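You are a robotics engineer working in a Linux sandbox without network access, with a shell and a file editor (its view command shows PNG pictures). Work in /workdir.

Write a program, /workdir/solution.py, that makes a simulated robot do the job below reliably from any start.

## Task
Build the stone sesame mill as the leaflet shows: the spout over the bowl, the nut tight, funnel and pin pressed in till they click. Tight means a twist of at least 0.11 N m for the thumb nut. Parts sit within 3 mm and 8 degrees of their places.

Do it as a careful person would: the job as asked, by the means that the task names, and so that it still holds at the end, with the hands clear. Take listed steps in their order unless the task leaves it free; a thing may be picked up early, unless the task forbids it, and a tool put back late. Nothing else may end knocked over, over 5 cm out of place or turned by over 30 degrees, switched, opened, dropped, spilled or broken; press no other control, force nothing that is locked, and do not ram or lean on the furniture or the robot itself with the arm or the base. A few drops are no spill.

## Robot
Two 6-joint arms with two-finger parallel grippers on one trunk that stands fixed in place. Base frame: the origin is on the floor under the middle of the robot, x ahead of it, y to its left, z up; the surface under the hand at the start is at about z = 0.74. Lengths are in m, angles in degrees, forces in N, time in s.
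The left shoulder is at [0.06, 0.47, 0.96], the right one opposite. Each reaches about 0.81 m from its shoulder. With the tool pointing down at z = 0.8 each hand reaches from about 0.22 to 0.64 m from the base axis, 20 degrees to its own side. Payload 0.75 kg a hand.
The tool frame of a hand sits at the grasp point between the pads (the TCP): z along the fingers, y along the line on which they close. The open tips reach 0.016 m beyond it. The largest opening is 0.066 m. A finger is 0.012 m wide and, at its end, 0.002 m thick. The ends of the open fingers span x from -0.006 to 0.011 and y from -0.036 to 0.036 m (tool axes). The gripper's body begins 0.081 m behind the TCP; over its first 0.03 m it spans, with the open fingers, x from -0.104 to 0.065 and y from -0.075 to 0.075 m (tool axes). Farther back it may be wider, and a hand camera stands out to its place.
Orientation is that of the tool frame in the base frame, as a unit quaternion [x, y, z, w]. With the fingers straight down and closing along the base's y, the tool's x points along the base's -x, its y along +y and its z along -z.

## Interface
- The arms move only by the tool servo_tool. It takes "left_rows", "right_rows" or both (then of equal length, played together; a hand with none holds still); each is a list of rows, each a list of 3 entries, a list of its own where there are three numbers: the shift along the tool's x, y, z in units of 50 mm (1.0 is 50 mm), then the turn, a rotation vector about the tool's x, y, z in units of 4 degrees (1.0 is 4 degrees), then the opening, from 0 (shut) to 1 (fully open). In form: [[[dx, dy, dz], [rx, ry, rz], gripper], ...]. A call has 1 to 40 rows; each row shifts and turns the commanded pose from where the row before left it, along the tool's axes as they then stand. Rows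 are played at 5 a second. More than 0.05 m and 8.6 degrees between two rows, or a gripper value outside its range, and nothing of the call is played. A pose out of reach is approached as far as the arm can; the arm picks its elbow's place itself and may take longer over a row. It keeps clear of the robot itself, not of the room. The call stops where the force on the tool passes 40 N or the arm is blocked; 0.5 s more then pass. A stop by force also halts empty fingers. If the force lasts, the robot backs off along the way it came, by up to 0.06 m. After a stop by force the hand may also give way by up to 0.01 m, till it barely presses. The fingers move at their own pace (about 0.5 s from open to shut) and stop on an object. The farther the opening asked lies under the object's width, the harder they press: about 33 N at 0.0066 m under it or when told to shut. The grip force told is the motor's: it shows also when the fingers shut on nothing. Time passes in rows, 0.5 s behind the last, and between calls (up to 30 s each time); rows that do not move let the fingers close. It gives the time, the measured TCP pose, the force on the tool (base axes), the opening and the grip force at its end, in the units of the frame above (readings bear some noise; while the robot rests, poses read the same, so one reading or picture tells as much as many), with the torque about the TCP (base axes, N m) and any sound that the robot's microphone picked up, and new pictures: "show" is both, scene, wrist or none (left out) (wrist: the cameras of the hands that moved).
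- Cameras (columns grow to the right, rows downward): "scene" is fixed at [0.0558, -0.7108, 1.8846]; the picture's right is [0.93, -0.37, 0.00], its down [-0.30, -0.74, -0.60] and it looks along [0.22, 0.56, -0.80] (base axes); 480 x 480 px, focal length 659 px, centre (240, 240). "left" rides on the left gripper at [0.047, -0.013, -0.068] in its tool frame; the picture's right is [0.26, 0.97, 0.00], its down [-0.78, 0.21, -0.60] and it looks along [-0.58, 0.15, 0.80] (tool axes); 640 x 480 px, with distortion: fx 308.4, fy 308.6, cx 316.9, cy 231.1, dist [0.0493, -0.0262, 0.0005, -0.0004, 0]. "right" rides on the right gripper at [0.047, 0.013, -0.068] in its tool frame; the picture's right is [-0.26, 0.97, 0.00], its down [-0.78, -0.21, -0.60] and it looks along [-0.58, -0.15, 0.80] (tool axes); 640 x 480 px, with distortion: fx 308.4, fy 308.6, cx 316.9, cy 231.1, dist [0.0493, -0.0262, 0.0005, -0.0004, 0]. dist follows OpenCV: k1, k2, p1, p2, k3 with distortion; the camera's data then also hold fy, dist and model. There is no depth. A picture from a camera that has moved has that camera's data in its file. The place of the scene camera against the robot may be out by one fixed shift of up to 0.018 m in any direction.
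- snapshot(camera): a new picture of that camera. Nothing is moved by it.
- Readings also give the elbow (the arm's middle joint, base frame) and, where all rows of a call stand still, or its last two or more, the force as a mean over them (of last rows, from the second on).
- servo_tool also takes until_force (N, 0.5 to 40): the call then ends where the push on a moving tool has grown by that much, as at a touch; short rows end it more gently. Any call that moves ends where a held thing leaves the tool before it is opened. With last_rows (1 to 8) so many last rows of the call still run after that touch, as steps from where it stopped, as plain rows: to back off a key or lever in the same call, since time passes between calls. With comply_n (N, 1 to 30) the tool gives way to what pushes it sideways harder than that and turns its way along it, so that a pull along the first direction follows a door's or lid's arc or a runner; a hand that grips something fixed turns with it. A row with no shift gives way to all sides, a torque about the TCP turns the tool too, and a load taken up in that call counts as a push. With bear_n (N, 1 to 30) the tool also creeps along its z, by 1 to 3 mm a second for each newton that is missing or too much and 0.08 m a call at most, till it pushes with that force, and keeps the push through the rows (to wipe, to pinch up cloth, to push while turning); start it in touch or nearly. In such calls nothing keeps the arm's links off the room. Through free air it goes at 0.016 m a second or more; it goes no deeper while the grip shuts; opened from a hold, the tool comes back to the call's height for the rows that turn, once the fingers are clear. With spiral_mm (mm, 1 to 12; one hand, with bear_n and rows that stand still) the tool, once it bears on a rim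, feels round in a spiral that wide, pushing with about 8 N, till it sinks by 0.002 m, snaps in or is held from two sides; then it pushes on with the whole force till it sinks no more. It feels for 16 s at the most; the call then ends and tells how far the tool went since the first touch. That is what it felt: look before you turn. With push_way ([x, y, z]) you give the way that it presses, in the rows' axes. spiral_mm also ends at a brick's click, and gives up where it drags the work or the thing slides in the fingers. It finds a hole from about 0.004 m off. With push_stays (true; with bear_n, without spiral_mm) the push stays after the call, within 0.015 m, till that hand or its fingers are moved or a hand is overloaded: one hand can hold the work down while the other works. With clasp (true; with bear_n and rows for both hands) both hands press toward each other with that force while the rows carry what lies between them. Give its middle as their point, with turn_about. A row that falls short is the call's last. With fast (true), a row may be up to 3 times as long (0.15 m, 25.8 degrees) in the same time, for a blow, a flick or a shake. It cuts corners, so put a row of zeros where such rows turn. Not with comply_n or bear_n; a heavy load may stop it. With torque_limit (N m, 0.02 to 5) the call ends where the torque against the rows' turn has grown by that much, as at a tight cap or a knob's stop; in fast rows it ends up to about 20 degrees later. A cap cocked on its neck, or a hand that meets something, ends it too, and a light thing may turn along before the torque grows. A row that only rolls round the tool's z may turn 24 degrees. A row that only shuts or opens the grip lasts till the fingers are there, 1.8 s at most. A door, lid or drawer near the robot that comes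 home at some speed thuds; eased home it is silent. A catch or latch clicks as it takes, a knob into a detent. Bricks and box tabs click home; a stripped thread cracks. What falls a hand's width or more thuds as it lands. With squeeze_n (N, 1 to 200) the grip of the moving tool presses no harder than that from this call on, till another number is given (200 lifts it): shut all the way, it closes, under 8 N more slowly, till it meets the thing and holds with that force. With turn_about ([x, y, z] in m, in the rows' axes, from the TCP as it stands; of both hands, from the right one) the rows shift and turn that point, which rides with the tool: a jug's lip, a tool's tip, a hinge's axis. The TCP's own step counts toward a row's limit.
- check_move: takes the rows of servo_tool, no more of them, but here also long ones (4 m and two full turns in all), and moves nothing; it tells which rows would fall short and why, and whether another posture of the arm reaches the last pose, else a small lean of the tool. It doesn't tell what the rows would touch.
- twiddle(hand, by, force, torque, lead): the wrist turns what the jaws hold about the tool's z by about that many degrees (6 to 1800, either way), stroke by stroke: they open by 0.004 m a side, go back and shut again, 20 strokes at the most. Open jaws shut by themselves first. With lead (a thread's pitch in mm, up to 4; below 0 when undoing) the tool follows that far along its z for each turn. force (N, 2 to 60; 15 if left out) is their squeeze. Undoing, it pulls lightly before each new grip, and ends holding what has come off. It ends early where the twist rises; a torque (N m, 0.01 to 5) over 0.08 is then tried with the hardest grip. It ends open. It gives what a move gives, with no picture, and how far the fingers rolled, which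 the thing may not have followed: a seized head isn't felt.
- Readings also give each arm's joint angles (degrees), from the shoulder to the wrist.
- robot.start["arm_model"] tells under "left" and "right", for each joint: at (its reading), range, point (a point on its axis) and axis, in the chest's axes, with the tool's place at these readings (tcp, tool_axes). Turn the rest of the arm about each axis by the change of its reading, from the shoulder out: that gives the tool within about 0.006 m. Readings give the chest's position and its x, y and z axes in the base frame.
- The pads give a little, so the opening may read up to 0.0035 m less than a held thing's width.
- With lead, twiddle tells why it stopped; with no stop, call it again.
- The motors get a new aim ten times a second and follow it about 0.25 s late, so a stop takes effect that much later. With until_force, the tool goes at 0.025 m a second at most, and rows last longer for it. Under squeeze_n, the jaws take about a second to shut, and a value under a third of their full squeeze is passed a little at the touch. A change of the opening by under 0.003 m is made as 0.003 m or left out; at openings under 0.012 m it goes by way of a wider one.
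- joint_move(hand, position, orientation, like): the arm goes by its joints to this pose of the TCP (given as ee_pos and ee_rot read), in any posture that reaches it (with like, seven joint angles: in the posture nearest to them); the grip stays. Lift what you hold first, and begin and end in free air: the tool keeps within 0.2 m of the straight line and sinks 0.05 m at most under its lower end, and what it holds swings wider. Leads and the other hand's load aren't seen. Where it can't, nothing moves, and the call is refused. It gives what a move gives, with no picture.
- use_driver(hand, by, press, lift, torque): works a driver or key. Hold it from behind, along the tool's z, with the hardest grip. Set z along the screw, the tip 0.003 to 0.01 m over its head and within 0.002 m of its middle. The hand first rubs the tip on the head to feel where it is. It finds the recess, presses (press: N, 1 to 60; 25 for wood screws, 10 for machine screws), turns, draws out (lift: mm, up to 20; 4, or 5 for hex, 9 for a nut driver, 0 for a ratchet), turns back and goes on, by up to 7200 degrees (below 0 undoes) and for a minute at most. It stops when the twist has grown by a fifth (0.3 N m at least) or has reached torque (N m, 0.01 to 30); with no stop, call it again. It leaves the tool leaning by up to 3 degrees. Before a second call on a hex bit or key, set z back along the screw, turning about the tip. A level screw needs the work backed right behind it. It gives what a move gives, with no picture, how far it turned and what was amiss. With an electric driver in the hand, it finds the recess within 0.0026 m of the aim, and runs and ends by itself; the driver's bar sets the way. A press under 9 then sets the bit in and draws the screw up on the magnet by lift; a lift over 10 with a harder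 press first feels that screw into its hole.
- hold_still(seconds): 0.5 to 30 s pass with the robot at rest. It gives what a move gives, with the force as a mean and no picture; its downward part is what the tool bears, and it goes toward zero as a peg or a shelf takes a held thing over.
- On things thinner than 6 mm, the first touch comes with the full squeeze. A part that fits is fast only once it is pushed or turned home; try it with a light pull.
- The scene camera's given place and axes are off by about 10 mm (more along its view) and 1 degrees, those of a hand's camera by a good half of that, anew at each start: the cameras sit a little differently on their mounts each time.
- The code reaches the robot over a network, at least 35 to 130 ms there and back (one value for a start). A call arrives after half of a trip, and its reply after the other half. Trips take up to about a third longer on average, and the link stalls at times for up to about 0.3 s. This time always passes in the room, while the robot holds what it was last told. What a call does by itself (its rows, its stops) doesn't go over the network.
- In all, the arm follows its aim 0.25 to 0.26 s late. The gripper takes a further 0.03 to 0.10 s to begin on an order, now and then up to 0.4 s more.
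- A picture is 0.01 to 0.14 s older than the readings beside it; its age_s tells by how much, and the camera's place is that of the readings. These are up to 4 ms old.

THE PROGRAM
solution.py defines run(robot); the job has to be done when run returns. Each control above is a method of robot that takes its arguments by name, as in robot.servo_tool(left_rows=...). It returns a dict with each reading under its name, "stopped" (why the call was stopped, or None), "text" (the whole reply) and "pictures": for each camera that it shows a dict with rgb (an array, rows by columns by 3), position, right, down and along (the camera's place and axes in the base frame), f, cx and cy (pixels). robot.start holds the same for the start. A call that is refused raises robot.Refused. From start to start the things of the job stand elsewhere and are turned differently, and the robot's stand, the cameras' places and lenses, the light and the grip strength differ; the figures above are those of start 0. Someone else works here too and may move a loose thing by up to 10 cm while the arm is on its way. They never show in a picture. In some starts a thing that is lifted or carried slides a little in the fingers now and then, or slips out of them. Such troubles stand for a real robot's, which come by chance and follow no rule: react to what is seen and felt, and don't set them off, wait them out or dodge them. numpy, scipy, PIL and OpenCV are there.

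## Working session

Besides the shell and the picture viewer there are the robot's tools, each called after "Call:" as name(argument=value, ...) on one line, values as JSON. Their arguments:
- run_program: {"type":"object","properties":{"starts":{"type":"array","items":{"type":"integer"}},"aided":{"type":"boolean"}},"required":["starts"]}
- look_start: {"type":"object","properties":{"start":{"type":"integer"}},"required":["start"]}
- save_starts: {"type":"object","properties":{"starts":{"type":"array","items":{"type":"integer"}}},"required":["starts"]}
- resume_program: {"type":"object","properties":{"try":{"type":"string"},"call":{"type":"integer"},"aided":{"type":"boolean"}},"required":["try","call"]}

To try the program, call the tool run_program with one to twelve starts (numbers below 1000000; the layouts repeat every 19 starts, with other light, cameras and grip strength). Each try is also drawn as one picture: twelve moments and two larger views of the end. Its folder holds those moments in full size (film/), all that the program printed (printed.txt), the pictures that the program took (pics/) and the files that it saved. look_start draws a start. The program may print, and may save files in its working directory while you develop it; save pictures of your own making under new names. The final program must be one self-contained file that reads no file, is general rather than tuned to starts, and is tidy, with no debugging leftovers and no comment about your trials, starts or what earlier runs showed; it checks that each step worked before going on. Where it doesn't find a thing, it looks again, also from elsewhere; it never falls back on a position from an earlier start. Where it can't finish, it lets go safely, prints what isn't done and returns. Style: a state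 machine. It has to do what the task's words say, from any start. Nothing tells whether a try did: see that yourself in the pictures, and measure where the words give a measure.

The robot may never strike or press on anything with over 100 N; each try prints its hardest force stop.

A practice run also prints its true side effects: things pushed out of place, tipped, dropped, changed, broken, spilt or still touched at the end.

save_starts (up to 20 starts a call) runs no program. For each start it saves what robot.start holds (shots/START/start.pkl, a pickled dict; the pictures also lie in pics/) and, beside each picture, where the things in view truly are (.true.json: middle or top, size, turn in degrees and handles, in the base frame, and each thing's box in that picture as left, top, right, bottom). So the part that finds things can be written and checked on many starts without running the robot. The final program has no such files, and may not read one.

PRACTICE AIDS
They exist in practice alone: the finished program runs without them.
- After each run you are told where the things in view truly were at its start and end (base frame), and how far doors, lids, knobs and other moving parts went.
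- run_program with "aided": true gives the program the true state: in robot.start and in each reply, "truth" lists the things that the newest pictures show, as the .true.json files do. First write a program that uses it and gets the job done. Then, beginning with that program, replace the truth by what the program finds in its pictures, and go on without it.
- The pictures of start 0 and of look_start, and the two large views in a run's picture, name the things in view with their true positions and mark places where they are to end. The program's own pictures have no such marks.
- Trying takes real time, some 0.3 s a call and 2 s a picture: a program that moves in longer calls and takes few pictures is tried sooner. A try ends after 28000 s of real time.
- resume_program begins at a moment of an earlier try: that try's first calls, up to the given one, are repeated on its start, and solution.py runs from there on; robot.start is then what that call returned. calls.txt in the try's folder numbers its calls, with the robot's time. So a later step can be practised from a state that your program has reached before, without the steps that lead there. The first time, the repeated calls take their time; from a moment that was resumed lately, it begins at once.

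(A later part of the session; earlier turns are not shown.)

```bash
cd /workdir; cat src/60_plan.py src/70_work.py
```

```text
# ---------------------------------------------------------------- planning grasps and views

HEADINGS = np.arange(0, 360, 10)
PAD_MIDDLE = 3 * MM
SIGHT = unit([-0.42, 0.0, 0.91])


def box_points(x0, x1, half_width, z0, z1):
    axes = [np.linspace(a, b, int(abs(b - a) / 14) + 2) for a, b in ((x0, x1), (-half_width, half_width), (z0, z1))]
    x, y, z = (grid.ravel() for grid in np.meshgrid(*axes))
    return np.c_[x, y, z][(x == x0) | (x == x1) | (np.abs(y) == half_width) | (z == z0)]


# The gripper's rail, its camera, the bracket opposite the camera and the wrist.
BODY = np.vstack([box_points(-20, 20, 76, -70, -97), box_points(20, 67, 28, -66, -90), box_points(-110, -30, 27, -93, -120)]
                 + [ring(45, z, count=10) for z in (-130, -170, -210)]) * MM


def hand_cloud(width):
    """Points on the fingers and the gripper's body, each with the room that it needs."""
    corners = finger_corners(width, np.array([16.5, 13, 9, 4, -1, -7, -13, -20, -28, -36, -44, -53, -62]))
    corners[..., 1] = np.clip(corners[..., 1], -width / 2 - 0.033, width / 2 + 0.033)
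    fingers = np.concatenate([corners, (corners + corners[:, :, [1, 3, 0, 2]]) / 2], 2).reshape(-1, 3)
    return np.vstack([np.c_[fingers, 1 * MM + 0.06 * (16.5 * MM - fingers[:, 2])], np.c_[BODY, np.full(len(BODY), 7 * MM)]])


@dataclass(frozen=True)
class Hold:
    """How a part is held: with the fingers closing across its axis on a band of this width.

    `spots` pair a height on its axis with the tool z that meets it, in mm, the best first;
    `leans` are the angles between axis and fingers; `squeeze` and `weight` are in N.
    """
    width: float
    spots: tuple
    leans: tuple
    squeeze: float
    weight: float = 0.0
    pressed: bool = False

    @property
    def opening(self):
        return min(self.width + 0.011, FULL_OPENING)

    @cached_property
    def grasps(self):
        """Tool poses in the part's frame, by style and heading."""
        return Pose(*(np.concatenate(part) for part in zip(*(
            (UP * height * MM - leaning(HEADINGS, lean) @ [PAD_MIDDLE, 0, depth * MM], leaning(HEADINGS, lean))
            for height, depth in self.spots for lean in self.leans))))

    @cached_property
    def drawbacks(self):
        """What speaks against each style."""
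        return np.array([0.1 * rank + 0.004 * abs(lean) + 0.1 * (lean < 0) for rank in range(len(self.spots)) for lean in self.leans])


STEEP = (0, 10, 20, 28, 35, 40, 45, 50, 55, 60, -15, -28)
FLAT = STEEP + (66, 73, -40, -48, -56)
ANY = FLAT + (85, 100, 115, -70, -90, -110)
HOLDS = {
    bowl: Hold(0.058, ((32, 4), (32, 8)), STEEP, 20, 0.6),
    pan: Hold(0.0396, ((11.5, 14), (13, 14)), STEEP, 200, 2.5),
    bed: Hold(0.0302, ((32, 13), (33.5, 13)), STEEP, 200, 5.0),
    runner: Hold(0.040, ((36.5, 12), (38.5, 12)), STEEP, 200, 6.0),
    collar: Hold(0.026, ((8, 13), (9.5, 13)), STEEP, 20),
    nut: Hold(0.030, ((10, 11), (12, 13)), STEEP, 20),
    funnel: Hold(0.0334, ((38, 9), (38, 12.5)), ANY, 20, pressed=True),
    pin: Hold(0.010, ((30, 12.5), (34, 14.5), (44, 13.5), (24, 13.5), (6, 13)), ANY, 200, pressed=True),
    grip: Hold(0.0222, ((33, 8), (36, 12)), FLAT, 20),
}


@dataclass
class Move:
    """One carrying of a part. `grasp` is the tool in the part's frame; `taken` and `held` are the part in the
    tool's frame, as the fingers shut on it and as it was last seen."""
    worth: float
    arm: Arm
    grasp: Pose
    goal: Pose
    to_seat: bool = True
    taken: Pose = None
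    held: Pose = None


def squared(kind, pose):
    """A round part's pose, turned about its own axis so that its y is level."""
    if kind.period:
        return pose
    return Pose(pose.p, about_z(bearing(pose.axis)) @ about_y(angle_between(pose.axis, UP)))


def spins(kind):
    """The turns about its axis that leave a part as it was."""
    return np.arange(0, 360, kind.period or 10)


class Planner:
    def __init__(self, arms, scene):
        self.arms, self.scene = arms, scene

    def rise(self, kind, pose):
        """How far a part has to be lifted from a pose to be free of all beneath it."""
        points, rest = pose.place(kind.shape.points), self.scene.supposing(kind, None)
        blocked = [lift for lift in np.arange(0.03, 0.16, 0.004) if rest.gaps(points + lift * UP).min() < 0.014]
        return max(blocked, default=0.03) + 0.004

    def merits(self, kind, pose, grasps, opening):
        """How well each arm can take or leave a part at a pose with each grasp; below 0 where it can't.

        A stretched elbow mistakes its own friction for force, the more so under load.
        """
        hold, rise, hover = HOLDS[kind], self.rise(kind, pose), self.scene.hover(kind, pose)
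        pose = pose.moved(-hover * UP) if abs(hover) < 4 * MM else pose
        tools, reach = pose @ grasps, []
        for arm in self.arms:
            low, high = arm.joints_for(tools), arm.joints_for(tools.moved(rise * UP))
            ease = np.minimum(np.minimum(joint_margin(low), joint_margin(high)) / 15,
                              (np.minimum(low, high)[:, 2] - JOINT_LOW[2]) / (25 + 5 * hold.weight))
            ease = np.where(np.abs(low - high).max(1) < 50, np.minimum(ease, 1), -1)
            if hold.pressed and hover > 0.05:
                ease[ease > 0] /= [1 + np.sum((arm.give(q, push=20) / 7) ** 2) for q in low[ease > 0]]
            reach.append(ease)
        reach = np.array(reach)
        room = np.where(reach.max(0) > 0, 2.5 * MM, -1.0)
        there, gone, wide = self.scene.supposing(kind, pose), self.scene.supposing(kind, None), hand_cloud(opening)
        for scene, cloud, lift in ((there, wide[:16], 0.0), (there, wide[::7], 0.0), (there, wide, 0.0), (there, wide, 0.01),
                                   (there, wide, 0.025), (gone, hand_cloud(hold.width)[:-len(BODY)], 0.0)):
            chosen = np.flatnonzero(room > 0)
            if len(chosen):
                room[chosen] = np.minimum(room[chosen], scene.clearance(tools[chosen].moved(lift * UP), cloud))
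        return np.where((room > 0) & (reach > 0), 1 + np.sqrt(np.abs(room) / (2.5 * MM)) + np.sqrt(np.abs(reach)), -9)

    def options(self, kind, pose):
        """The merits of a part's usual grasps, by arm, style and heading."""
        return self.merits(kind, pose, HOLDS[kind].grasps, HOLDS[kind].opening).reshape(2, -1, len(HEADINGS))

    def pair(self, kind, taking, leaving, goal):
        """The best move to a goal, given the options at both ends."""
        leaving = np.stack([np.roll(leaving, -spin // 10, 2) for spin in spins(kind)], -1)
        worth = taking[..., None] + leaving - HOLDS[kind].drawbacks[:, None, None]
        arm, style, heading, k = np.unravel_index(worth.argmax(), worth.shape)
        return Move(worth.max(), self.arms[arm], HOLDS[kind].grasps[style * len(HEADINGS) + heading],
                    goal @ upright([0, 0, 0], spins(kind)[k]))

    def stopovers(self, kind):
        """Poses in which a part can be put down for a while."""
        for x, y, _ in self.scene.free_spots(kind):
            for heading in range(0, kind.period or (360 if kind.tilts[0] else 1), 60):
                pose = resting(kind, about_z(heading) @ about_y(kind.tilts[0]), x, y)
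                pose = pose.moved(-self.scene.hover(kind, pose) * UP)
                if self.scene.supposing(kind, None).gaps(pose.moved(0.01 * UP).place(kind.shape.points)).min() > 7 * MM:
                    yield pose

    def move(self, kind, seat):
        """The next move of a part: to its seat, or else to a stopover from which that can be done."""
        taking, leaving = self.options(kind, self.scene.poses[kind]), self.options(kind, seat)
        best = self.pair(kind, taking, leaving, seat)
        for stopover in self.stopovers(kind) if taking.max() > 0 and leaving.max() > 0 else ():
            if best.worth > (3.6 if best.to_seat else 4.2):
                break
            there = self.options(kind, stopover)
            first = self.pair(kind, taking, there, stopover)
            worth = min(first.worth, self.pair(kind, there, leaving, seat).worth - 0.8)
            best = max(best, replace(first, worth=worth, to_seat=False), key=lambda move: move.worth)
        return best if best.worth > 0 else None

    def leaving(self, kind, move, goal):
        """The move changed to end at a goal, for the part as it now lies in the hand, or None."""
        turns = spins(kind)
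        grasps = Pose(np.zeros((len(turns), 3)), about_z(turns)) @ move.held.inverse()
        merits = self.merits(kind, goal, grasps, HOLDS[kind].opening)[self.arms.index(move.arm)] - 0.004 * np.abs(wrapped(turns))
        return replace(move, goal=goal @ upright([0, 0, 0], turns[merits.argmax()])) if merits.max() > 0 else None

    def stroke(self, kind):
        """The arm and the run of tool poses, in the part's frame, that turn it farthest clockwise."""
        pose, grasps, count = self.scene.poses[kind], HOLDS[kind].grasps, len(HEADINGS)
        runs = []
        for arm, options in zip(self.arms, self.options(kind, pose)):
            postures = arm.joints_for(pose @ grasps)
            for style, first in np.argwhere(options > 2.2):
                run = style * count + (first - np.arange(13)) % count
                good = (options.ravel()[run] > 2.2) & (np.abs(np.diff(postures[run], axis=0, prepend=postures[run[:1]])).max(1) < 25)
                run = run[:np.argmin(np.r_[good, False])]
                runs.append((len(run) + 6 * (options.ravel()[run].min() - HOLDS[kind].drawbacks[style]), arm, grasps[run]))
        return max(runs, key=lambda run: run[0])[1:] if runs else None

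    def vantages(self, arm, target, distance, wishes):
        """For each wished heading (from the arm's own) and lean, the nearest free tool pose that shows the target."""
        headings, leans, scales = (grid.ravel() for grid in np.meshgrid(np.arange(-90, 91, 10), np.arange(-25, 56, 5), [1, 1.25, 1.6]))
        axes = leaning(bearing(target - SHOULDER[arm.side]) + headings, leans)
        tools = Pose(target - (axes @ (CAMERA_PLACE[arm.side] + distance * scales[:, None] * SIGHT)[..., None])[..., 0], axes)
        postures = arm.joints_for(tools)
        free = np.flatnonzero((joint_margin(postures) > 3) & (postures[:, 2] > 30))
        free = free[self.scene.clearance(tools[free], hand_cloud(FULL_OPENING)) > 0.018]
        chosen = [free[np.argmin(np.hypot(headings[free] - heading, leans[free] - lean) + 50 * scales[free])]
                  for heading, lean in wishes if len(free)]
        return [tools[k] for k in dict.fromkeys(chosen)]

    def route(self, arm, end, cloud, scene, pace=1.0):
        """Postures that ease from the present one to another, arching over whatever stands between."""
        count = int(1.3 * len(arm.between(arm.goal, end)) / pace) + 2
        shares = (1 - np.cos(np.linspace(0, np.pi, count + 1)))[:, None] / 2
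        arch, best = np.sqrt(np.abs(np.sin(np.pi * shares))) * [0, -1, 0, 0, 0, 0], None
        for height in (0, 2, 4, 7, 10, 14, 19, 25):
            postures = arm.goal + shares * (end - arm.goal) + height * arch
            tools = arm.tool_at(postures)
            room = scene.clearance(tools, cloud)
            gone = [np.linalg.norm(tools.p - tools.p[k], axis=1) for k in (0, -1)]
            spare = (room - np.minimum(0.02, np.minimum(room[0] + 0.1 * gone[0], room[-1] + 0.1 * gone[1]))).min()
            if best is None or spare > best[0]:
                best = spare, postures[1:]
            if spare > -2 * MM:
                break
        return best[1]


# ---------------------------------------------------------------- moving about and looking

# Survey poses of the left hand: x, y, heading, lean and sideways tilt. The right hand's are their mirror images.
SURVEY = [(0.34, 0.19, -15, -20, 5), (0.37, 0.12, 65, -15, 20), (0.49, 0.07, 45, -25, 20), (0.51, 0.25, -80, -15, 0),
          (0.47, 0.52, -90, -20, -15), (0.32, 0.5, -85, -25, -10), (0.4, 0.55, -20, -25, 15), (0.36, 0.45, -10, -25, -20),
          (0.31, 0.44, 20, -15, 25)]
SURVEY_POSTURES = [inverse("left", Pose(np.array([x, y, 1.0]), leaning(heading, lean) @ turn([tilt, 0, 0])))
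                   for x, y, heading, lean, tilt in SURVEY]
# An idle hand waits here, out of the way and facing the middle of the table.
PARKED = inverse("left", Pose(np.array([0.27, 0.4, 1.04]), leaning(-58, 28)))


def convincing(kind, fit):
    """Small shapes find chance edges more easily than large ones."""
    return fit.support > (0.22 if kind.shape.radius > 0.025 else 0.33)


class Worker:
    """Moves the arms through free air and keeps the scene up to date from their cameras."""

    def __init__(self, robot):
        self.arms = [Arm(robot, side) for side in ("left", "right")]
        self.scene = Scene()
        self.planner = Planner(self.arms, self.scene)
        self.close_ups = []

    def partner(self, arm):
        return self.arms[1 - self.arms.index(arm)]

    def nearest(self, point):
        return min(self.arms, key=lambda arm: np.linalg.norm(SHOULDER[arm.side] - point))

    def go(self, arm, posture, kind=None, held=None):
        """Moves an arm to a posture, with a part of this kind in its fingers if one is given."""
        cloud = hand_cloud(max(arm.opening, arm.width))
        if kind:
            cloud = np.vstack([cloud, np.pad(held.place(kind.shape.points), ((0, 0), (0, 1)))])
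        if arm.adrift:
            arm.anchor()
        arm.follow(self.planner.route(arm, posture, cloud, self.scene.supposing(kind, None), 0.6 if kind else 1.0), rest=2)
        arm.learn()

    def park(self, arm):
        if np.abs(arm.goal - PARKED * MIRROR[arm.side]).max() > 1:
            arm.opening = FULL_OPENING
            self.go(arm, PARKED * MIRROR[arm.side])

    def travel(self, arm, posture, kind=None, held=None):
        self.park(self.partner(arm))
        self.go(arm, posture, kind, held)

    def look(self, arm, target, distance, wishes):
        views, arm.opening = [], FULL_OPENING
        for tool in self.planner.vantages(arm, target, distance, wishes):
            self.travel(arm, arm.joints_for(tool))
            views.append(arm.snapshot())
        return views

    def look_at(self, arm, kind, pose, lean):
        return self.look(arm, middle_of(kind, pose), 0.11 + 1.2 * kind.shape.radius, [(-35, lean), (35, lean)])

    def overview(self):
        views = []
        for arm, postures in zip(self.arms, (SURVEY_POSTURES, SURVEY_POSTURES[::-1])):
            arm.opening = FULL_OPENING
            for posture in postures:
                self.travel(arm, posture * MIRROR[arm.side])
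                views.append(arm.snapshot())
        return views

    def others(self, kind, pose):
        """The things that may hide part of one at this pose."""
        return [(other.shape, place) for other, place in self.scene.poses.items()
                if other is not kind and other.shape.radius and np.linalg.norm((place.p - pose.p)[:2]) < 0.15]

    def refit(self, kind, views, spread, searches=1):
        pose = self.scene.poses[kind]
        fit = fit_shape(kind.shape, pose, in_room(views), spread, self.others(kind, pose), searches)
        plog('   refit', kind.name, 'sup %.2f n %d' % (fit.support, fit.count), 'moved', ((fit.pose.p - pose.p) * 1e3).round(1), turn_of(fit.pose.R @ pose.R.T).round(1))  # DEV
        KEEP.append((kind, fit.pose, views))  # DEV
        return fit

    def inspect(self, kind, guess, arm=None):
        """Takes a close look at a loose thing; its pose, or None if it isn't there."""
        self.close_ups = self.look_at(arm or self.nearest(guess.p), kind, guess, 5)
        if not self.close_ups:
            return None
        fit = fit_resting(kind, guess, in_room(self.close_ups), self.others(kind, guess))
        plog('   inspect', kind.name, self.close_ups[0].arm.side, 'sup %.2f' % fit.support, 'moved', ((middle_of(kind, fit.pose) - middle_of(kind, guess)) * 1e3).round(1), 'tilt %.0f' % angle_between(fit.pose.axis, UP), 'yaw %.1f' % bearing(fit.pose.R[:, 0]), 'hover %.1f' % (1e3 * self.scene.hover(kind, fit.pose)), middle_of(kind, fit.pose).round(4), TRUTH.get(TN[kind], {}).get('centre'), TRUTH.get(TN[kind], {}).get('yaw'))  # DEV
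        KEEP.append((kind, fit.pose, self.close_ups))  # DEV
        return squared(kind, fit.pose) if convincing(kind, fit) else None

    def seek(self, kind, views, allowed):
        """Looks closely at the likeliest places of a loose thing in the views, till it is found."""
        finder, allowed = Finder(views, self.scene.boards), allowed & self.scene.room_for(kind)
        for _ in range(3):
            fit = finder.find(kind, allowed)
            plog('   seek', kind.name, finder.log)  # DEV
            if fit is None:
                return None
            pose = self.inspect(kind, fit.pose)
            if pose is not None:
                return pose
            allowed = allowed & (self.scene.distances(middle_of(kind, fit.pose)) > 0.025)
        return None

    def search(self, kind, near=None):
        """Finds a loose thing that isn't where it was: first round about, then on the whole table."""
        pose = None
        if near is not None:
            spot = np.r_[near[:2], TABLE_TOP]
            views = self.look(self.nearest(spot), spot, 0.26, [(-50, 0), (0, -15), (50, 0), (0, 20)])
            pose = self.seek(kind, views, self.scene.distances(spot) < 0.16) if views else None
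        return pose or self.seek(kind, self.overview(), self.scene.table)
```

```bash
cd /workdir; cat w/dev.py w/e6.py w/L.py w/kv.py w/det.py w/pl.py
```

```text
import pickle, time, os, json
np.set_printoptions(precision=4, suppress=True, linewidth=170)
def plog(*a):
    with open('log.txt','a') as f: print(*a,file=f)
TRUTH={}
class Tap:
    "counts calls and keeps the truth"
    def __init__(s,robot):
        s.r=robot; s.start=robot.start; s.Refused=robot.Refused; s.n=0; s.note(robot.start); s.pics=[]
    def note(s,rep):
        for t in rep.get('truth',[]) or []: TRUTH[t['name']]=t
    def __getattr__(s,name):
        f=getattr(s.r,name)
        def call(**kw):
            rep=f(**kw); s.n+=1; s.note(rep)
            t=rep.get('text','')
            odd=[l for l in t.split('\n') if not l.startswith(('left_','right_','chest','time','taken')) and 'joints allow' not in l and 'stops so far' not in l]
            if odd or rep.get('stopped'): plog('   call',s.n,name,odd or rep.get('stopped'))
            return rep
        return call
def strip(arm):
    a=object.__new__(Arm); a.__dict__.update({k:v for k,v in arm.__dict__.items() if k not in('robot','reply')}); return a
def dumpviews(name,arms,views,**extra):
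    A={a.side:{k:v for k,v in a.__dict__.items() if k not in('robot','reply','mount')}|{'mount':(a.mount.p,a.mount.R)} for a in arms}
    V=[dict(side=v.arm.side,K=v.K,rgb=cv2.imencode('.png',v.rgb)[1],q=v.q,width=v.width) for v in views]
    pickle.dump(dict(arms=A,views=V,truth=dict(TRUTH),**extra),open(name,'wb'))
def loadviews(name):
    D=pickle.load(open(name,'rb')); arms={}
    for s,d in D['arms'].items():
        a=object.__new__(Arm); a.load=0; a.__dict__.update(d); a.mount=Pose(*d['mount']); arms[s]=a
    V=[]
    for d in D['views']:
        v=object.__new__(View); v.arm=arms[d['side']]; v.K=d['K']; v.rgb=cv2.imdecode(d['rgb'],1); v.q=d['q']; v.width=d['width']; V.append(v)
    return arms,V,D

T0=time.time(); KEEP=[]; HERE='/workdir/w/'
TN={bowl:'sesame bowl',pan:'catch pan',bed:'furrowed millstone',runner:'runner stone',collar:'brass collar',nut:'thumb nut',funnel:'copper funnel',pin:'handle pin',grip:'wooden grip'}
KINDS={k.name:k for k in FIXED+LOOSE}
def st(arm,tag): plog('     ',tag,'lag',(arm.lag*1e3).round(1),'dq',(arm.q-arm.goal).round(2),'F',arm.reply[arm.side+'_force'],'M',arm.reply[arm.side+'_moment'],'w %.1f'%(arm.width*1e3),'n',arm.robot.n)
def truth_rel(W,kinds):
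    if 'truth' not in W.robot.start: return
    W.robot.snapshot(camera='scene')
    if 'mill base' not in TRUTH: plog('   no base in truth'); return
    b=TRUTH['mill base']; B=upright(np.array(b['centre'])-about_z(b['yaw'])[:,0]*.035-[0,0,.086],b['yaw'])
    plog('   TRUTH base',b['centre'],b['yaw'],b['tilt'],*['| %s %s yaw %.0f tilt %d'%(n,(B.local(t['centre'])*1e3).round(0),wrapped(t['yaw']-b['yaw']),t['tilt']) for n,t in TRUTH.items() if n in [TN[k] for k in kinds]])
class Pk(pickle.Pickler):
    def persistent_id(s,o):
        if isinstance(o,Kind): return ('kind',o.name)
        if isinstance(o,Tap): return ('robot',)
        if isinstance(o,type) and o.__name__ in ('Pose','Arm','Scene','Planner','Move','Builder','View','Fit'): return ('class',o.__name__)
class Un(pickle.Unpickler):
    robot=None
    def persistent_load(s,i): return KINDS[i[1]] if i[0]=='kind' else s.robot if i[0]=='robot' else globals()[i[1]]
def light(W):
    for a in W.arms: a.reply={k:v for k,v in a.reply.items() if k!='pictures'}
def checkpoint(W,state):
    if state.name in ('CHOOSE','TIGHTEN','ENTER','PRESS','FINISH','RECOVER','PLAN'):
        light(W); os.makedirs('ck',exist_ok=True)
        import gzip
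        with gzip.open('ck/%d_%s_%s.pkl'%(W.robot.n,state.name,W.kind.name.split()[0] if W.kind else ''),'wb',1) as f:
            spots=W.scene.spots; W.scene.spots=None; Pk(f).dump((W,state.name,W.robot.n)); W.scene.spots=spots
def restore(path,robot=None):
    import gzip
    u=Un(gzip.open(path,'rb')); u.robot=robot; W,name,n=u.load(); W.scene.spots=area_spots(CELL,TABLE_TOP)
    if robot: robot.n=n
    return W,State[name]
def dumpkeep(W):
    views=list({id(v):v for _,_,vs in KEEP for v in vs}.values())
    dumpviews('v.pkl',W.arms,views,keep=[(k.name,(p.p,p.R),[[id(x) for x in views].index(id(v)) for v in vs]) for k,p,vs in KEEP])
def sideviews(W):
    kind,arm=W.kind,W.move.arm
    if kind not in (nut,funnel,pin,grip): return
    ob=W.partner(arm); sg=1 if ob.side=='right' else -1; vs=[]; part=arm.pose@W.move.held; W.scene.poses[kind]=part
    for tl in W.planner.vantages(ob,part.p,.2,[(10*sg,45),(-35*sg,45)]):
        W.go(ob,ob.joints_for(tl)); vs.append(ob.snapshot())
    W.park(ob); plog('   expected off',((part.p-W.move.goal.p)*1e3).round(1))
    W.refit(kind,vs,freedom(1.5,1.5,1,1),1); W.refit(SEATS[kind].on,vs,freedom(1,1,.2,.5),1)
def devrun(robot):
    robot=Tap(robot); path=open(HERE+'resume.txt').read().strip()
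    W,state=restore(path,robot) if path else (Builder(robot),State.SURVEY)
    try: W.run(state)
    finally: dumpkeep(W)
def dev_overtighten(W,arm,run,pose):
    plog('   ',arm.reply['text'][:600].replace('\n',' / '))
    W.robot.snapshot(camera=arm.side); plog('   ',TRUTH.get('thumb nut'))
run=devrun
import glob,sys
for _f in sorted(glob.glob('/workdir/src/*.py'))+['/workdir/w/dev.py']: exec(compile(open(_f).read(),_f,'exec'))
from PIL import Image, ImageDraw
def montage(ims,cols,out='/workdir/w/t0.png'):
    h=max(i.shape[0] for i in ims); w=max(i.shape[1] for i in ims); rows=(len(ims)+cols-1)//cols
    M=np.zeros((rows*h,cols*w,3),np.uint8)
    for k,i in enumerate(ims): M[k//cols*h:k//cols*h+i.shape[0],k%cols*w:k%cols*w+i.shape[1]]=i
    Image.fromarray(M).save(out)
def facing(v,centre,half,n=400,up=UP,gamma=1.0):
    "re-rendered picture looking straight at centre, world up on top; returns image and projector"
    c=v.camera; z=unit(np.array(centre)-c.p); x=unit(np.cross(z,up)); y=np.cross(z,x); R=np.c_[x,y,z]
    f=n/2/half*np.linalg.norm(np.array(centre)-c.p); K=np.array([[f,0,n/2],[0,f,n/2],[0,0,1]])
    H=v.K@c.R.T@R@np.linalg.inv(K)
    im=cv2.warpPerspective(v.rgb,H,(n,n),flags=cv2.WARP_INVERSE_MAP|cv2.INTER_CUBIC)
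    if gamma!=1: im=(255*(im/255.)**gamma).astype(np.uint8)
    def pr(P):
        L=(np.asarray(P)-c.p)@R; return L[...,:2]/L[...,2:]*f+n/2
    return im,pr
NAME={'sesame bowl':'BOWL','catch pan':'PAN','furrowed millstone':'BED','runner stone':'RUNNER','brass collar':'COLLAR','thumb nut':'NUT','copper funnel':'FUNNEL','handle pin':'PIN','wooden grip':'GRIP','mill base':'BASE'}
def overlay(v,shape,pose,half,n=480,cam=None,gamma=.75,centre=None):
    c=pose.place([0,0,shape.height/2]) if centre is None else centre
    im,pr=facing(v,c,half,n,gamma=gamma); im=im.copy()
    P,T,w=shape.edges(pose.local(v.camera.p),half/22); P=pose.place(P); ok=v.shows(v.project(P))
    for p,o in zip(pr(P),ok):
        if np.abs(p).max()<5000: cv2.circle(im,(int(p[0]*16),int(p[1]*16)),14,(0,255,0) if o else (255,0,0),-1,cv2.LINE_AA,4)
    return im
def sees(v,p,dmax=.35):
    L=v.camera.local(p); return L[2]>.03 and np.linalg.norm(L)<dmax and v.shows(v.pixels(L))
def tilt_of(pose): return angle_between(pose.axis,UP)
def truth_fit(n,t,V,dmax=.42):
    sh=globals()[NAME[n]]; c=np.array(t['centre'])
    if n=='catch pan': c=c-about_z(t['yaw'])[:,0]*.014
    vs=[v for v in V if sees(v,c,dmax)]; best=None
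    for az in (range(0,360,30) if t['tilt']>3 else [0]):
        R=about_z(az)@about_y(t['tilt']) if t['tilt']>3 else about_z(t['yaw']); g=Pose(c-R[:,2]*sh.height/2,R)
        if not vs: return None,vs,None
        f=fit_shape(sh,g,in_room(vs),freedom(3,2,1,8 if t['tilt']>3 else 1,UP) if t['tilt']<=3 else freedom(3,2,4,10))
        if best is None or f.support>best.support: best=f
    return best,vs,(best.pose.place([0,0,sh.height/2])-c)*1e3
def truth_report(V,T):
    for n in NAME:
        if n in T and n not in('mill base','handle pin','copper funnel'):
            f,vs,d=truth_fit(n,T[n],V)
            if f: print('    %-20s'%n,T[n]['centre'],len(vs),'sup %.2f'%f.support,d.round(1))
SV={**{s:f'/workdir/w/sv{s}.pkl' for s in (0,1,5)},**{s:f'/workdir/runs/012_start{s}/v.pkl' for s in (2,3,4,6,7,8,9,10)}}
def tune(build,par,cases,keys=None,steps=(1,.5,.25),spread=None,rounds=2):
    "cases: [pose, views]; coordinate ascent on support"
    spread=freedom(.6,.6,.4,.6) if spread is None else spread
    def ev(p,keep=False):
        sh=build(**p); s=0
        for c in cases:
            f=fit_shape(sh,c[0],in_room(c[1]),spread,searches=0); s+=f.support
            if keep: c[0]=f.pose
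        return s/len(cases)
    ev(par,True); best=ev(par); print('start %.3f'%best)
    for st in steps:
        for r in range(rounds):
            for k in keys or par:
                for d in (st,-st):
                    while True:
                        p=dict(par); p[k]+=d; s=ev(p)
                        if s>best+.0005: par,best=p,s
                        else: break
            ev(par,True); best=ev(par)
        print('%.3f'%best,{k:round(v,2) for k,v in par.items()})
    return par
exec(open('w/L.py').read())
# usage: kv.py run kindname half [first last]
arms,V,D=loadviews('runs/%s/v.pkl'%sys.argv[1]); ims=[]; k=next(k for k in KINDS.values() if sys.argv[2] in k.name)
for n,p,ix in D['keep']:
    if n==k.name:
        for i in ix: ims.append(overlay(V[i],k.shape,Pose(*p),float(sys.argv[3]),380,gamma=.6))
print(len(ims))
if len(sys.argv)>4: ims=ims[int(sys.argv[4]):int(sys.argv[5])]
montage(ims[:12],4)
exec(open('w/L.py').read())
GT=pickle.load(open('w/gt.pkl','rb')); ims=[]
for s in map(int,sys.argv[1:]):
    arms,V,D=loadviews(SV[s]); V=V[:18]
    for a in arms.values(): a.cast=colour_cast([v for v in V if v.arm is a])
    sc=Scene(); F=Finder(V,{}); t0=time.time(); line=''; sc.map_table(F.mosaic(.74,CELL))
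    for k in FIXED+LOOSE:
        S=next(n for n in GT[s] if globals()[n] is k.shape); g=Pose(*GT[s][S]); t=time.time(); F.boards=sc.boards
        f=F.find(k,sc.room_for(k))
        if f is None: print(s,k.name,'NONE',Finder.log); continue
        sc.poses[k]=f.pose; d=np.linalg.norm(middle_of(k,f.pose)-middle_of(k,g))*1e3; a=angle_between(f.pose.axis,g.axis); y=wrapped(bearing(g.R.T@f.pose.R[:,0]),k.period) if k.period else 0
        if k is base: sc.map_clutter(D['points'])
        line+=' %s %.2f'%(S[:4],max(l[-1] for l in Finder.log))
        if d>2.5 or a>6 or abs(y)>6: print('  ',s,k.name,'d %.1f a %.1f y %.1f'%(d,a,y),'tilt %.0f/%.0f'%(tilt_of(f.pose),tilt_of(g)),middle_of(k,g).round(3),Finder.log if d>2.5 or a>20 else '')
        elif len(Finder.log)>1: line+='[%.2f]'%sorted(l[-1] for l in Finder.log)[-2]
    print(s,'%.0fs'%(time.time()-t0),line,flush=True)
    m=F.mosaic(.74,CELL); t=m.tones; g=t[...,2]-(t[...,0]-t[...,1])/3; rgb=np.clip(170*np.exp(np.dstack([g+t[...,0],g,g-t[...,1]])),0,255); rgb[~sc.table,2]=255; rgb[sc.clutter>.745,1]=0
    ims.append(np.uint8(rgb[::-1,::-1][::2,::2]))
montage(ims,3,f'w/t{sys.argv[1]}.png')
exec(open('w/L.py').read())
GT=pickle.load(open('w/gt.pkl','rb'))
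for s in map(int,sys.argv[1:]):
    arms,V,D=loadviews(SV[s]); V=V[:18]; arms=[arms['left'],arms['right']]
    for a in arms: a.cast=colour_cast([v for v in V if v.arm is a])
    sc=Scene(); F=Finder(V,{}); sc.map_table(F.mosaic(.74,CELL))
    for k in FIXED+LOOSE:
        sc.poses[k]=squared(k,Pose(*GT[s][next(n for n in GT[s] if globals()[n] is k.shape)]))
    sc.map_clutter(D['points']); P=Planner(arms,sc); t0=time.time(); line=''
    for k,seat in SEATS.items():
        goal=sc.poses[seat.on]@upright([seat.x*MM,0,seat.z*MM]); m=P.move(k,goal)
        if m is None: line+=' | %s NONE(%.1f,%.1f)'%(k.name[:8],P.options(k,sc.poses[k]).max(),P.options(k,goal).max())
        else:
            q=m.arm.joints_for((m.goal@m.grasp).moved(UP*P.rise(k,m.goal)))
            line+=' | %s %.1f%s%s l%.0f b%.0f'%(k.name.split()[-1][:4],m.worth,m.arm.side[0].upper(),'' if m.to_seat else ' VIA',angle_between(m.grasp.axis,-UP),q[2])
        sc.poses[k]=goal
        if k is nut:
            a,run=P.stroke(k); line+=' stroke %s %d l%.0f b%.0f'%(a.side[0],10*len(run.p)-10,angle_between(run.axis[0],-UP),a.joints_for(goal@run)[:,2].min())
    print(s,'%.0fs'%(time.time()-t0),[round(np.hypot(*(sc.poses[base].p-SHOULDER[x])[:2]),2) for x in SHOULDER],line,flush=True)
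```

```bash
cd /workdir; tail -n 32 runs/020_start8/log.txt | cut -c1-260; echo; tail -n 60 runs/020_start9/log.txt | cut -c1-260
```

```text
SURVEY  n 0 t 0
   refit base sup 0.49 n 614 moved [ 0.  -0.6 -0.7] [-0.  -0.   0.2]
   find fittings board [([0.451, -0.322, 0.741], 0.517, 0.43, 0.308)] None
   find millstone board [([0.429, 0.274, 0.739], 0.374, 0.5, 0.308), ([0.368, 0.266, 0.739], 0.215, 0.28, 0.13)] None
   find catch pan [([0.374, 0.292, 0.754], 0.513, 0.59, 0.42)] [0.376, 0.28, 0.756]
   find runner stone [([0.512, 0.224, 0.767], 0.433, 0.59, 0.389), ([0.531, 0.408, 0.762], 0.327, 0.37, 0.213)] [0.513, 0.226, 0.769]
   find furrowed stone [([0.531, 0.408, 0.764], 0.38, 0.58, 0.357)] [0.53, 0.411, 0.766]
   find bowl [([0.343, -0.262, 0.764], 0.784, 0.57, 0.504)] [0.346, -0.261, 0.765]
   find funnel [([0.339, -0.425, 0.76], 0.282, 0.58, 0.307)] [0.344, -0.424, 0.76]
   find wooden grip [([0.502, -0.387, 0.771], 0.32, 0.51, 0.291)] [0.507, -0.384, 0.771]
   find brass collar [([0.527, -0.26, 0.752], 0.548, 0.37, 0.274)] [0.53, -0.257, 0.754]
   find thumb nut [([0.376, -0.354, 0.755], 0.381, 0.43, 0.266), ([0.238, -0.114, 0.75], 0.294, 0.34, 0.182), ([0.499, 0.454, 0.761], 0.276, 0.2, 0.106)] [0.38, -0.353, 0.756]
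   find handle pin [([0.241, 0.124, 0.745], 0.17, 0.2, 0.082), ([0.657, 0.059, 0.745], 0.165, 0.21, 0.084), ([0.24, -0.154, 0.747], 0.163, 0.22, 0.089)] [0.46, -0.366, 0.756]
CHOOSE  n 53 t 146
LOCATE bowl n 53 t 146
   inspect bowl right sup 0.48 moved [-0.3 -0.1 -0.1] tilt 0 yaw -0.0 hover -0.7 [ 0.3423 -0.2619  0.764 ] [0.346, -0.261, 0.765] -137.0
PLAN bowl n 58 t 170
   move 6.0 right True lean 0 [ 3.  0. 36.]
AIM bowl n 58 t 171
   refit base sup 0.53 n 203 moved [-0.   0.   0.2] [-0. -0.  0.]
PICK bowl n 62 t 180
   refit base sup 0.56 n 108 moved [ 0.1 -1.1 -0.4] [0.  0.  0.4]
   refit bowl sup 0.65 n 189 moved [0.  0.  0.1] [-0.1  0.1  0. ]
   refit bowl sup 0.51 n 537 moved [ 0. -0. -0.] [-0. -0.  0.]
      down 14 lag [ 0.5 -0.1  0.7] dq [ 0.01 -0.14  0.03 -0.2  -0.07  0.51] F [2.9, 0.8, 5.7] M [-0.18, 0.31, -0.06] w 65.9 n 67
      down 0 lag [ 0.4 -1.7 -0.8] dq [-0.34  0.01  0.22  0.2  -0.3  -0.75] F [1.6, 1.8, 4.8] M [-0.22, 0.24, 0.06] w 65.9 n 68
   refit bowl sup 0.49 n 740 moved [ 0.2  0.  -0.1] [-0.  -0.1 -0. ]
      shut lag [ 0.1 -2.8 -2.1] dq [-0.39  0.28  0.12  0.   -0.07 -0.69] F [3.3, 1.8, 3.8] M [-0.15, 0.42, -0.07] w 52.6 n 70
TROUBLE the fingers missed the bowl
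RECOVER bowl n 70 t 194

      open lag [2.2 2.4 5.4] dq [ 0.02 -0.03 -1.   -0.04  0.62 -0.06] F [-4.6, -5.4, -2.2] M [0.08, -0.13, 0.05] w 66.0 n 80
VERIFY bowl n 81 t 217
   refit bowl sup 0.63 n 296 moved [1.7 2.3 1.5] [ 4.  -1.7  0.1]
   TRUTH base [0.453, 0.017, 0.826] -83.0 0 | sesame bowl [109.   1.  41.] yaw -154 tilt 4
CHOOSE bowl n 86 t 223
LOCATE catch pan n 86 t 223
   inspect catch pan left sup 0.51 moved [0.1 0.2 0.4] tilt 1 yaw -92.0 hover -0.9 [0.3408 0.3452 0.7542] [0.347, 0.329, 0.756] -93.0
PLAN catch pan n 91 t 233
   move 5.8 left True lean 28 [-3.9  0.  26.8]
AIM catch pan n 91 t 234
   refit base sup 0.42 n 202 moved [-0.6 -0.1  1.8] [-0.   0.2 -0.2]
PICK catch pan n 95 t 242
   refit base sup 0.44 n 113 moved [-0.2 -1.3  0.1] [-0.  -0.1 -0.1]
   refit catch pan sup 0.39 n 115 moved [ 0.2 -0.4  0.1] [ 0.4 -0.1 -0.2]
   refit catch pan sup 0.46 n 558 moved [ 0.   0.  -0.1] [ 0.  -0.1  0. ]
      down 14 lag [0.5 0.9 0.2] dq [ 0.15 -0.02 -0.08  0.21  0.06 -0.55] F [1.4, 1.1, 5.5] M [-0.16, 0.2, -0.19] w 51.0 n 100
      down 0 lag [ 0.2 -0.6  0.1] dq [-0.13 -0.05  0.05 -0.18 -0.15 -0.06] F [-5.1, 1.2, 5.9] M [-0.19, 0.19, -0.22] w 51.0 n 101
   refit catch pan sup 0.44 n 647 moved [ 0.1 -0.1  0.1] [-0.1 -0.2 -0.1]
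      shut lag [ 0.4 -0.5 -0.2] dq [-0.13  0.05 -0.06 -0.05 -0.09 -0.21] F [-6.6, -1.5, 1.1] M [0.13, -0.21, 0.21] w 39.0 n 103
   in hand sup 0.60/0.60 [ 9.5  0.  25.5] moved [-1.1  0.   0.1] [ 0.1 -0.   0.6] wide [-1.1  0.   0.1] [ 0.2 -0.   0.6] w 39.0
CARRY catch pan n 105 t 257
      over lag [-4.2 -0.6 -2.5] dq [-0.14 -0.07  0.6  -0.65  0.1  -0.16] F [-11.7, 10.0, -4.9] M [-0.23, -0.15, 0.08] w 39.0 n 106
   in hand sup 0.47/0.47 [ 9.5  0.  25.5] moved [-1.2 -0.   0.4] [-0.2 -0.1 -0.7] wide [-1.3 -0.1  0.6] [ 0.1 -0.2 -0. ] w 39.0
   refit base sup 0.42 n 113 moved [-0.2 -1.2 -0. ] [-0.  -0.  -0.1]
ENTER catch pan n 108 t 264
      down 14 lag [-1.  -0.1 -3.2] dq [ 0.07  0.26  0.21 -0.52 -0.01  0.36] F [-6.4, 5.2, -1.4] M [0.19, 0.2, -0.12] w 39.0 n 109
      down 0 lag [ 2.4 -1.9  4.1] dq [ 0.03  0.02 -0.65 -0.08 -0.06  0.06] F [2.0, -1.6, 2.5] M [0.3, 0.16, -0.12] w 39.0 n 110
      down 14 lag [0.1 0.1 0.8] dq [-0.03 -0.05 -0.1   0.18  0.11 -0.35] F [-0.3, 0.7, 2.3] M [0.24, 0.15, -0.1] w 39.0 n 112
      down 0 lag [ 0.5 -1.2  1.4] dq [-0.01  0.18 -0.53 -0.06  0.34  0.11] F [0.6, -0.4, 2.6] M [0.22, 0.15, -0.16] w 39.0 n 113
      probe 0 0 h 95.5 lag [ 0.1  1.7 -2.4] dq [ 0.07  0.18 -0.    0.37  0.27 -0.1 ] F [2.6, -0.9, 3.0] M [0.25, 0.16, -0.17] w 39.0 n 114
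LOWER catch pan n 114 t 272
      h 73.4 stuck 0 lag [ 0.  -0.5 -0.2] dq [ 0.02  0.01  0.1  -0.32 -0.23  0.26] F [1.3, -1.3, 3.1] M [0.24, 0.19, -0.19] w 39.0 n 115
      h 51.4 stuck 0 lag [0.4 0.2 0. ] dq [ 0.03 -0.04  0.09 -0.04 -0.18  0.15] F [1.6, -1.1, 2.6] M [0.04, 0.33, -0.1] w 39.0 n 116
      h 30.9 stuck 0 lag [ 0.2 -1.3  1.5] dq [-0.06 -0.01 -0.22 -0.11  0.08  0.  ] F [2.0, -2.4, 2.5] M [0.22, 0.17, -0.17] w 39.0 n 117
      h 11.9 stuck 0 lag [ 0.1 -1.3  3. ] dq [ 0.01 -0.22 -0.07 -0.45  0.07  0.36] F [3.1, -2.6, 4.5] M [0.18, 0.18, -0.16] w 39.0 n 118
      h -1.5 stuck 0 lag [ 0.1 -1.6  3.5] dq [-0.03 -0.19 -0.32 -0.15  0.4  -0.32] F [-0.9, 1.4, 7.0] M [0.2, 0.37, -0.24] w 39.0 n 119
RELEASE catch pan n 119 t 282
      eased lag [ 0.4 -1.3  0.1] dq [-0.19  0.05 -0.14  0.37 -0.28 -0.48] F [1.9, -4.2, -5.1] M [-0.3, -0.18, 0.28] w 39.0 n 120
      open lag [ 0.9  0.3 -0. ] dq [-0.07 -0.01 -0.06  0.65 -0.19  0.04] F [6.5, -5.9, -3.9] M [-0.15, -0.08, 0.15] w 51.0 n 121
VERIFY catch pan n 122 t 289
   refit catch pan sup 0.44 n 430 moved [ 0.3  0.  -0.9] [-0.2  0.1 -0.7]
   TRUTH base [0.453, 0.017, 0.826] -83.0 0 | catch pan [14.  1. 74.] yaw -1 tilt 0
CHOOSE catch pan n 127 t 295
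LOCATE furrowed stone n 127 t 295
   inspect furrowed stone left sup 0.34 moved [ 0.2  0.  -0.4] tilt 10 yaw 142.6 hover -3.1 [0.5349 0.4308 0.7623] [0.542, 0.427, 0.766] 142.0
PLAN furrowed stone n 131 t 301
   move 5.8 left True lean 28 [ 2.6 -2.2 46.4]
AIM furrowed stone n 131 t 302
   refit base sup 0.40 n 86 moved [ 0.   0.1 -0.1] [ 0.  -0.   0.6]
PICK furrowed stone n 135 t 310
   refit base sup 0.35 n 93 moved [ 0.  -0.9 -0.5] [-0.  -0.1 -0.6]
   refit furrowed stone sup 0.44 n 140 moved [-0.2  0.4  0.3] [-0.1  0.3 -0.2]
   refit furrowed stone sup 0.39 n 425 moved [-0.2 -0.   0.1] [-0.2  0.2 -0.1]
      down 14 lag [-1.1 -1.2 -2.2] dq [-0.13  0.18  0.17 -0.03 -0.15 -0.35] F [1.0, 1.0, 4.3] M [0.0, 0.27, -0.22] w 41.0 n 140
      down 0 lag [-0.5 -0.6  0.9] dq [-0.11 -0.12 -0.01  0.2   0.19 -0.37] F [0.1, 0.4, 4.4] M [-0.02, 0.26, -0.15] w 41.0 n 141
   refit furrowed stone sup 0.38 n 554 moved [-0.2  0.1  0.1] [-0.1  0.2 -0.1]
      shut lag [-0.3 -0.3  0.8] dq [-0.04 -0.06 -0.07  0.09  0.23 -0.15] F [-8.7, -0.8, 4.5] M [0.18, -0.26, 0.09] w 31.5 n 143
   call 144 servo_tool ['stopped in row 7 (left hand): the held thing left the tool; the commanded pose is now the measured one']
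TROUBLE the left arm was stopped: stopped in row 7 (left hand): the held thing left the tool; the commanded pose is now the measured one
RECOVER furrowed stone n 144 t 325
```

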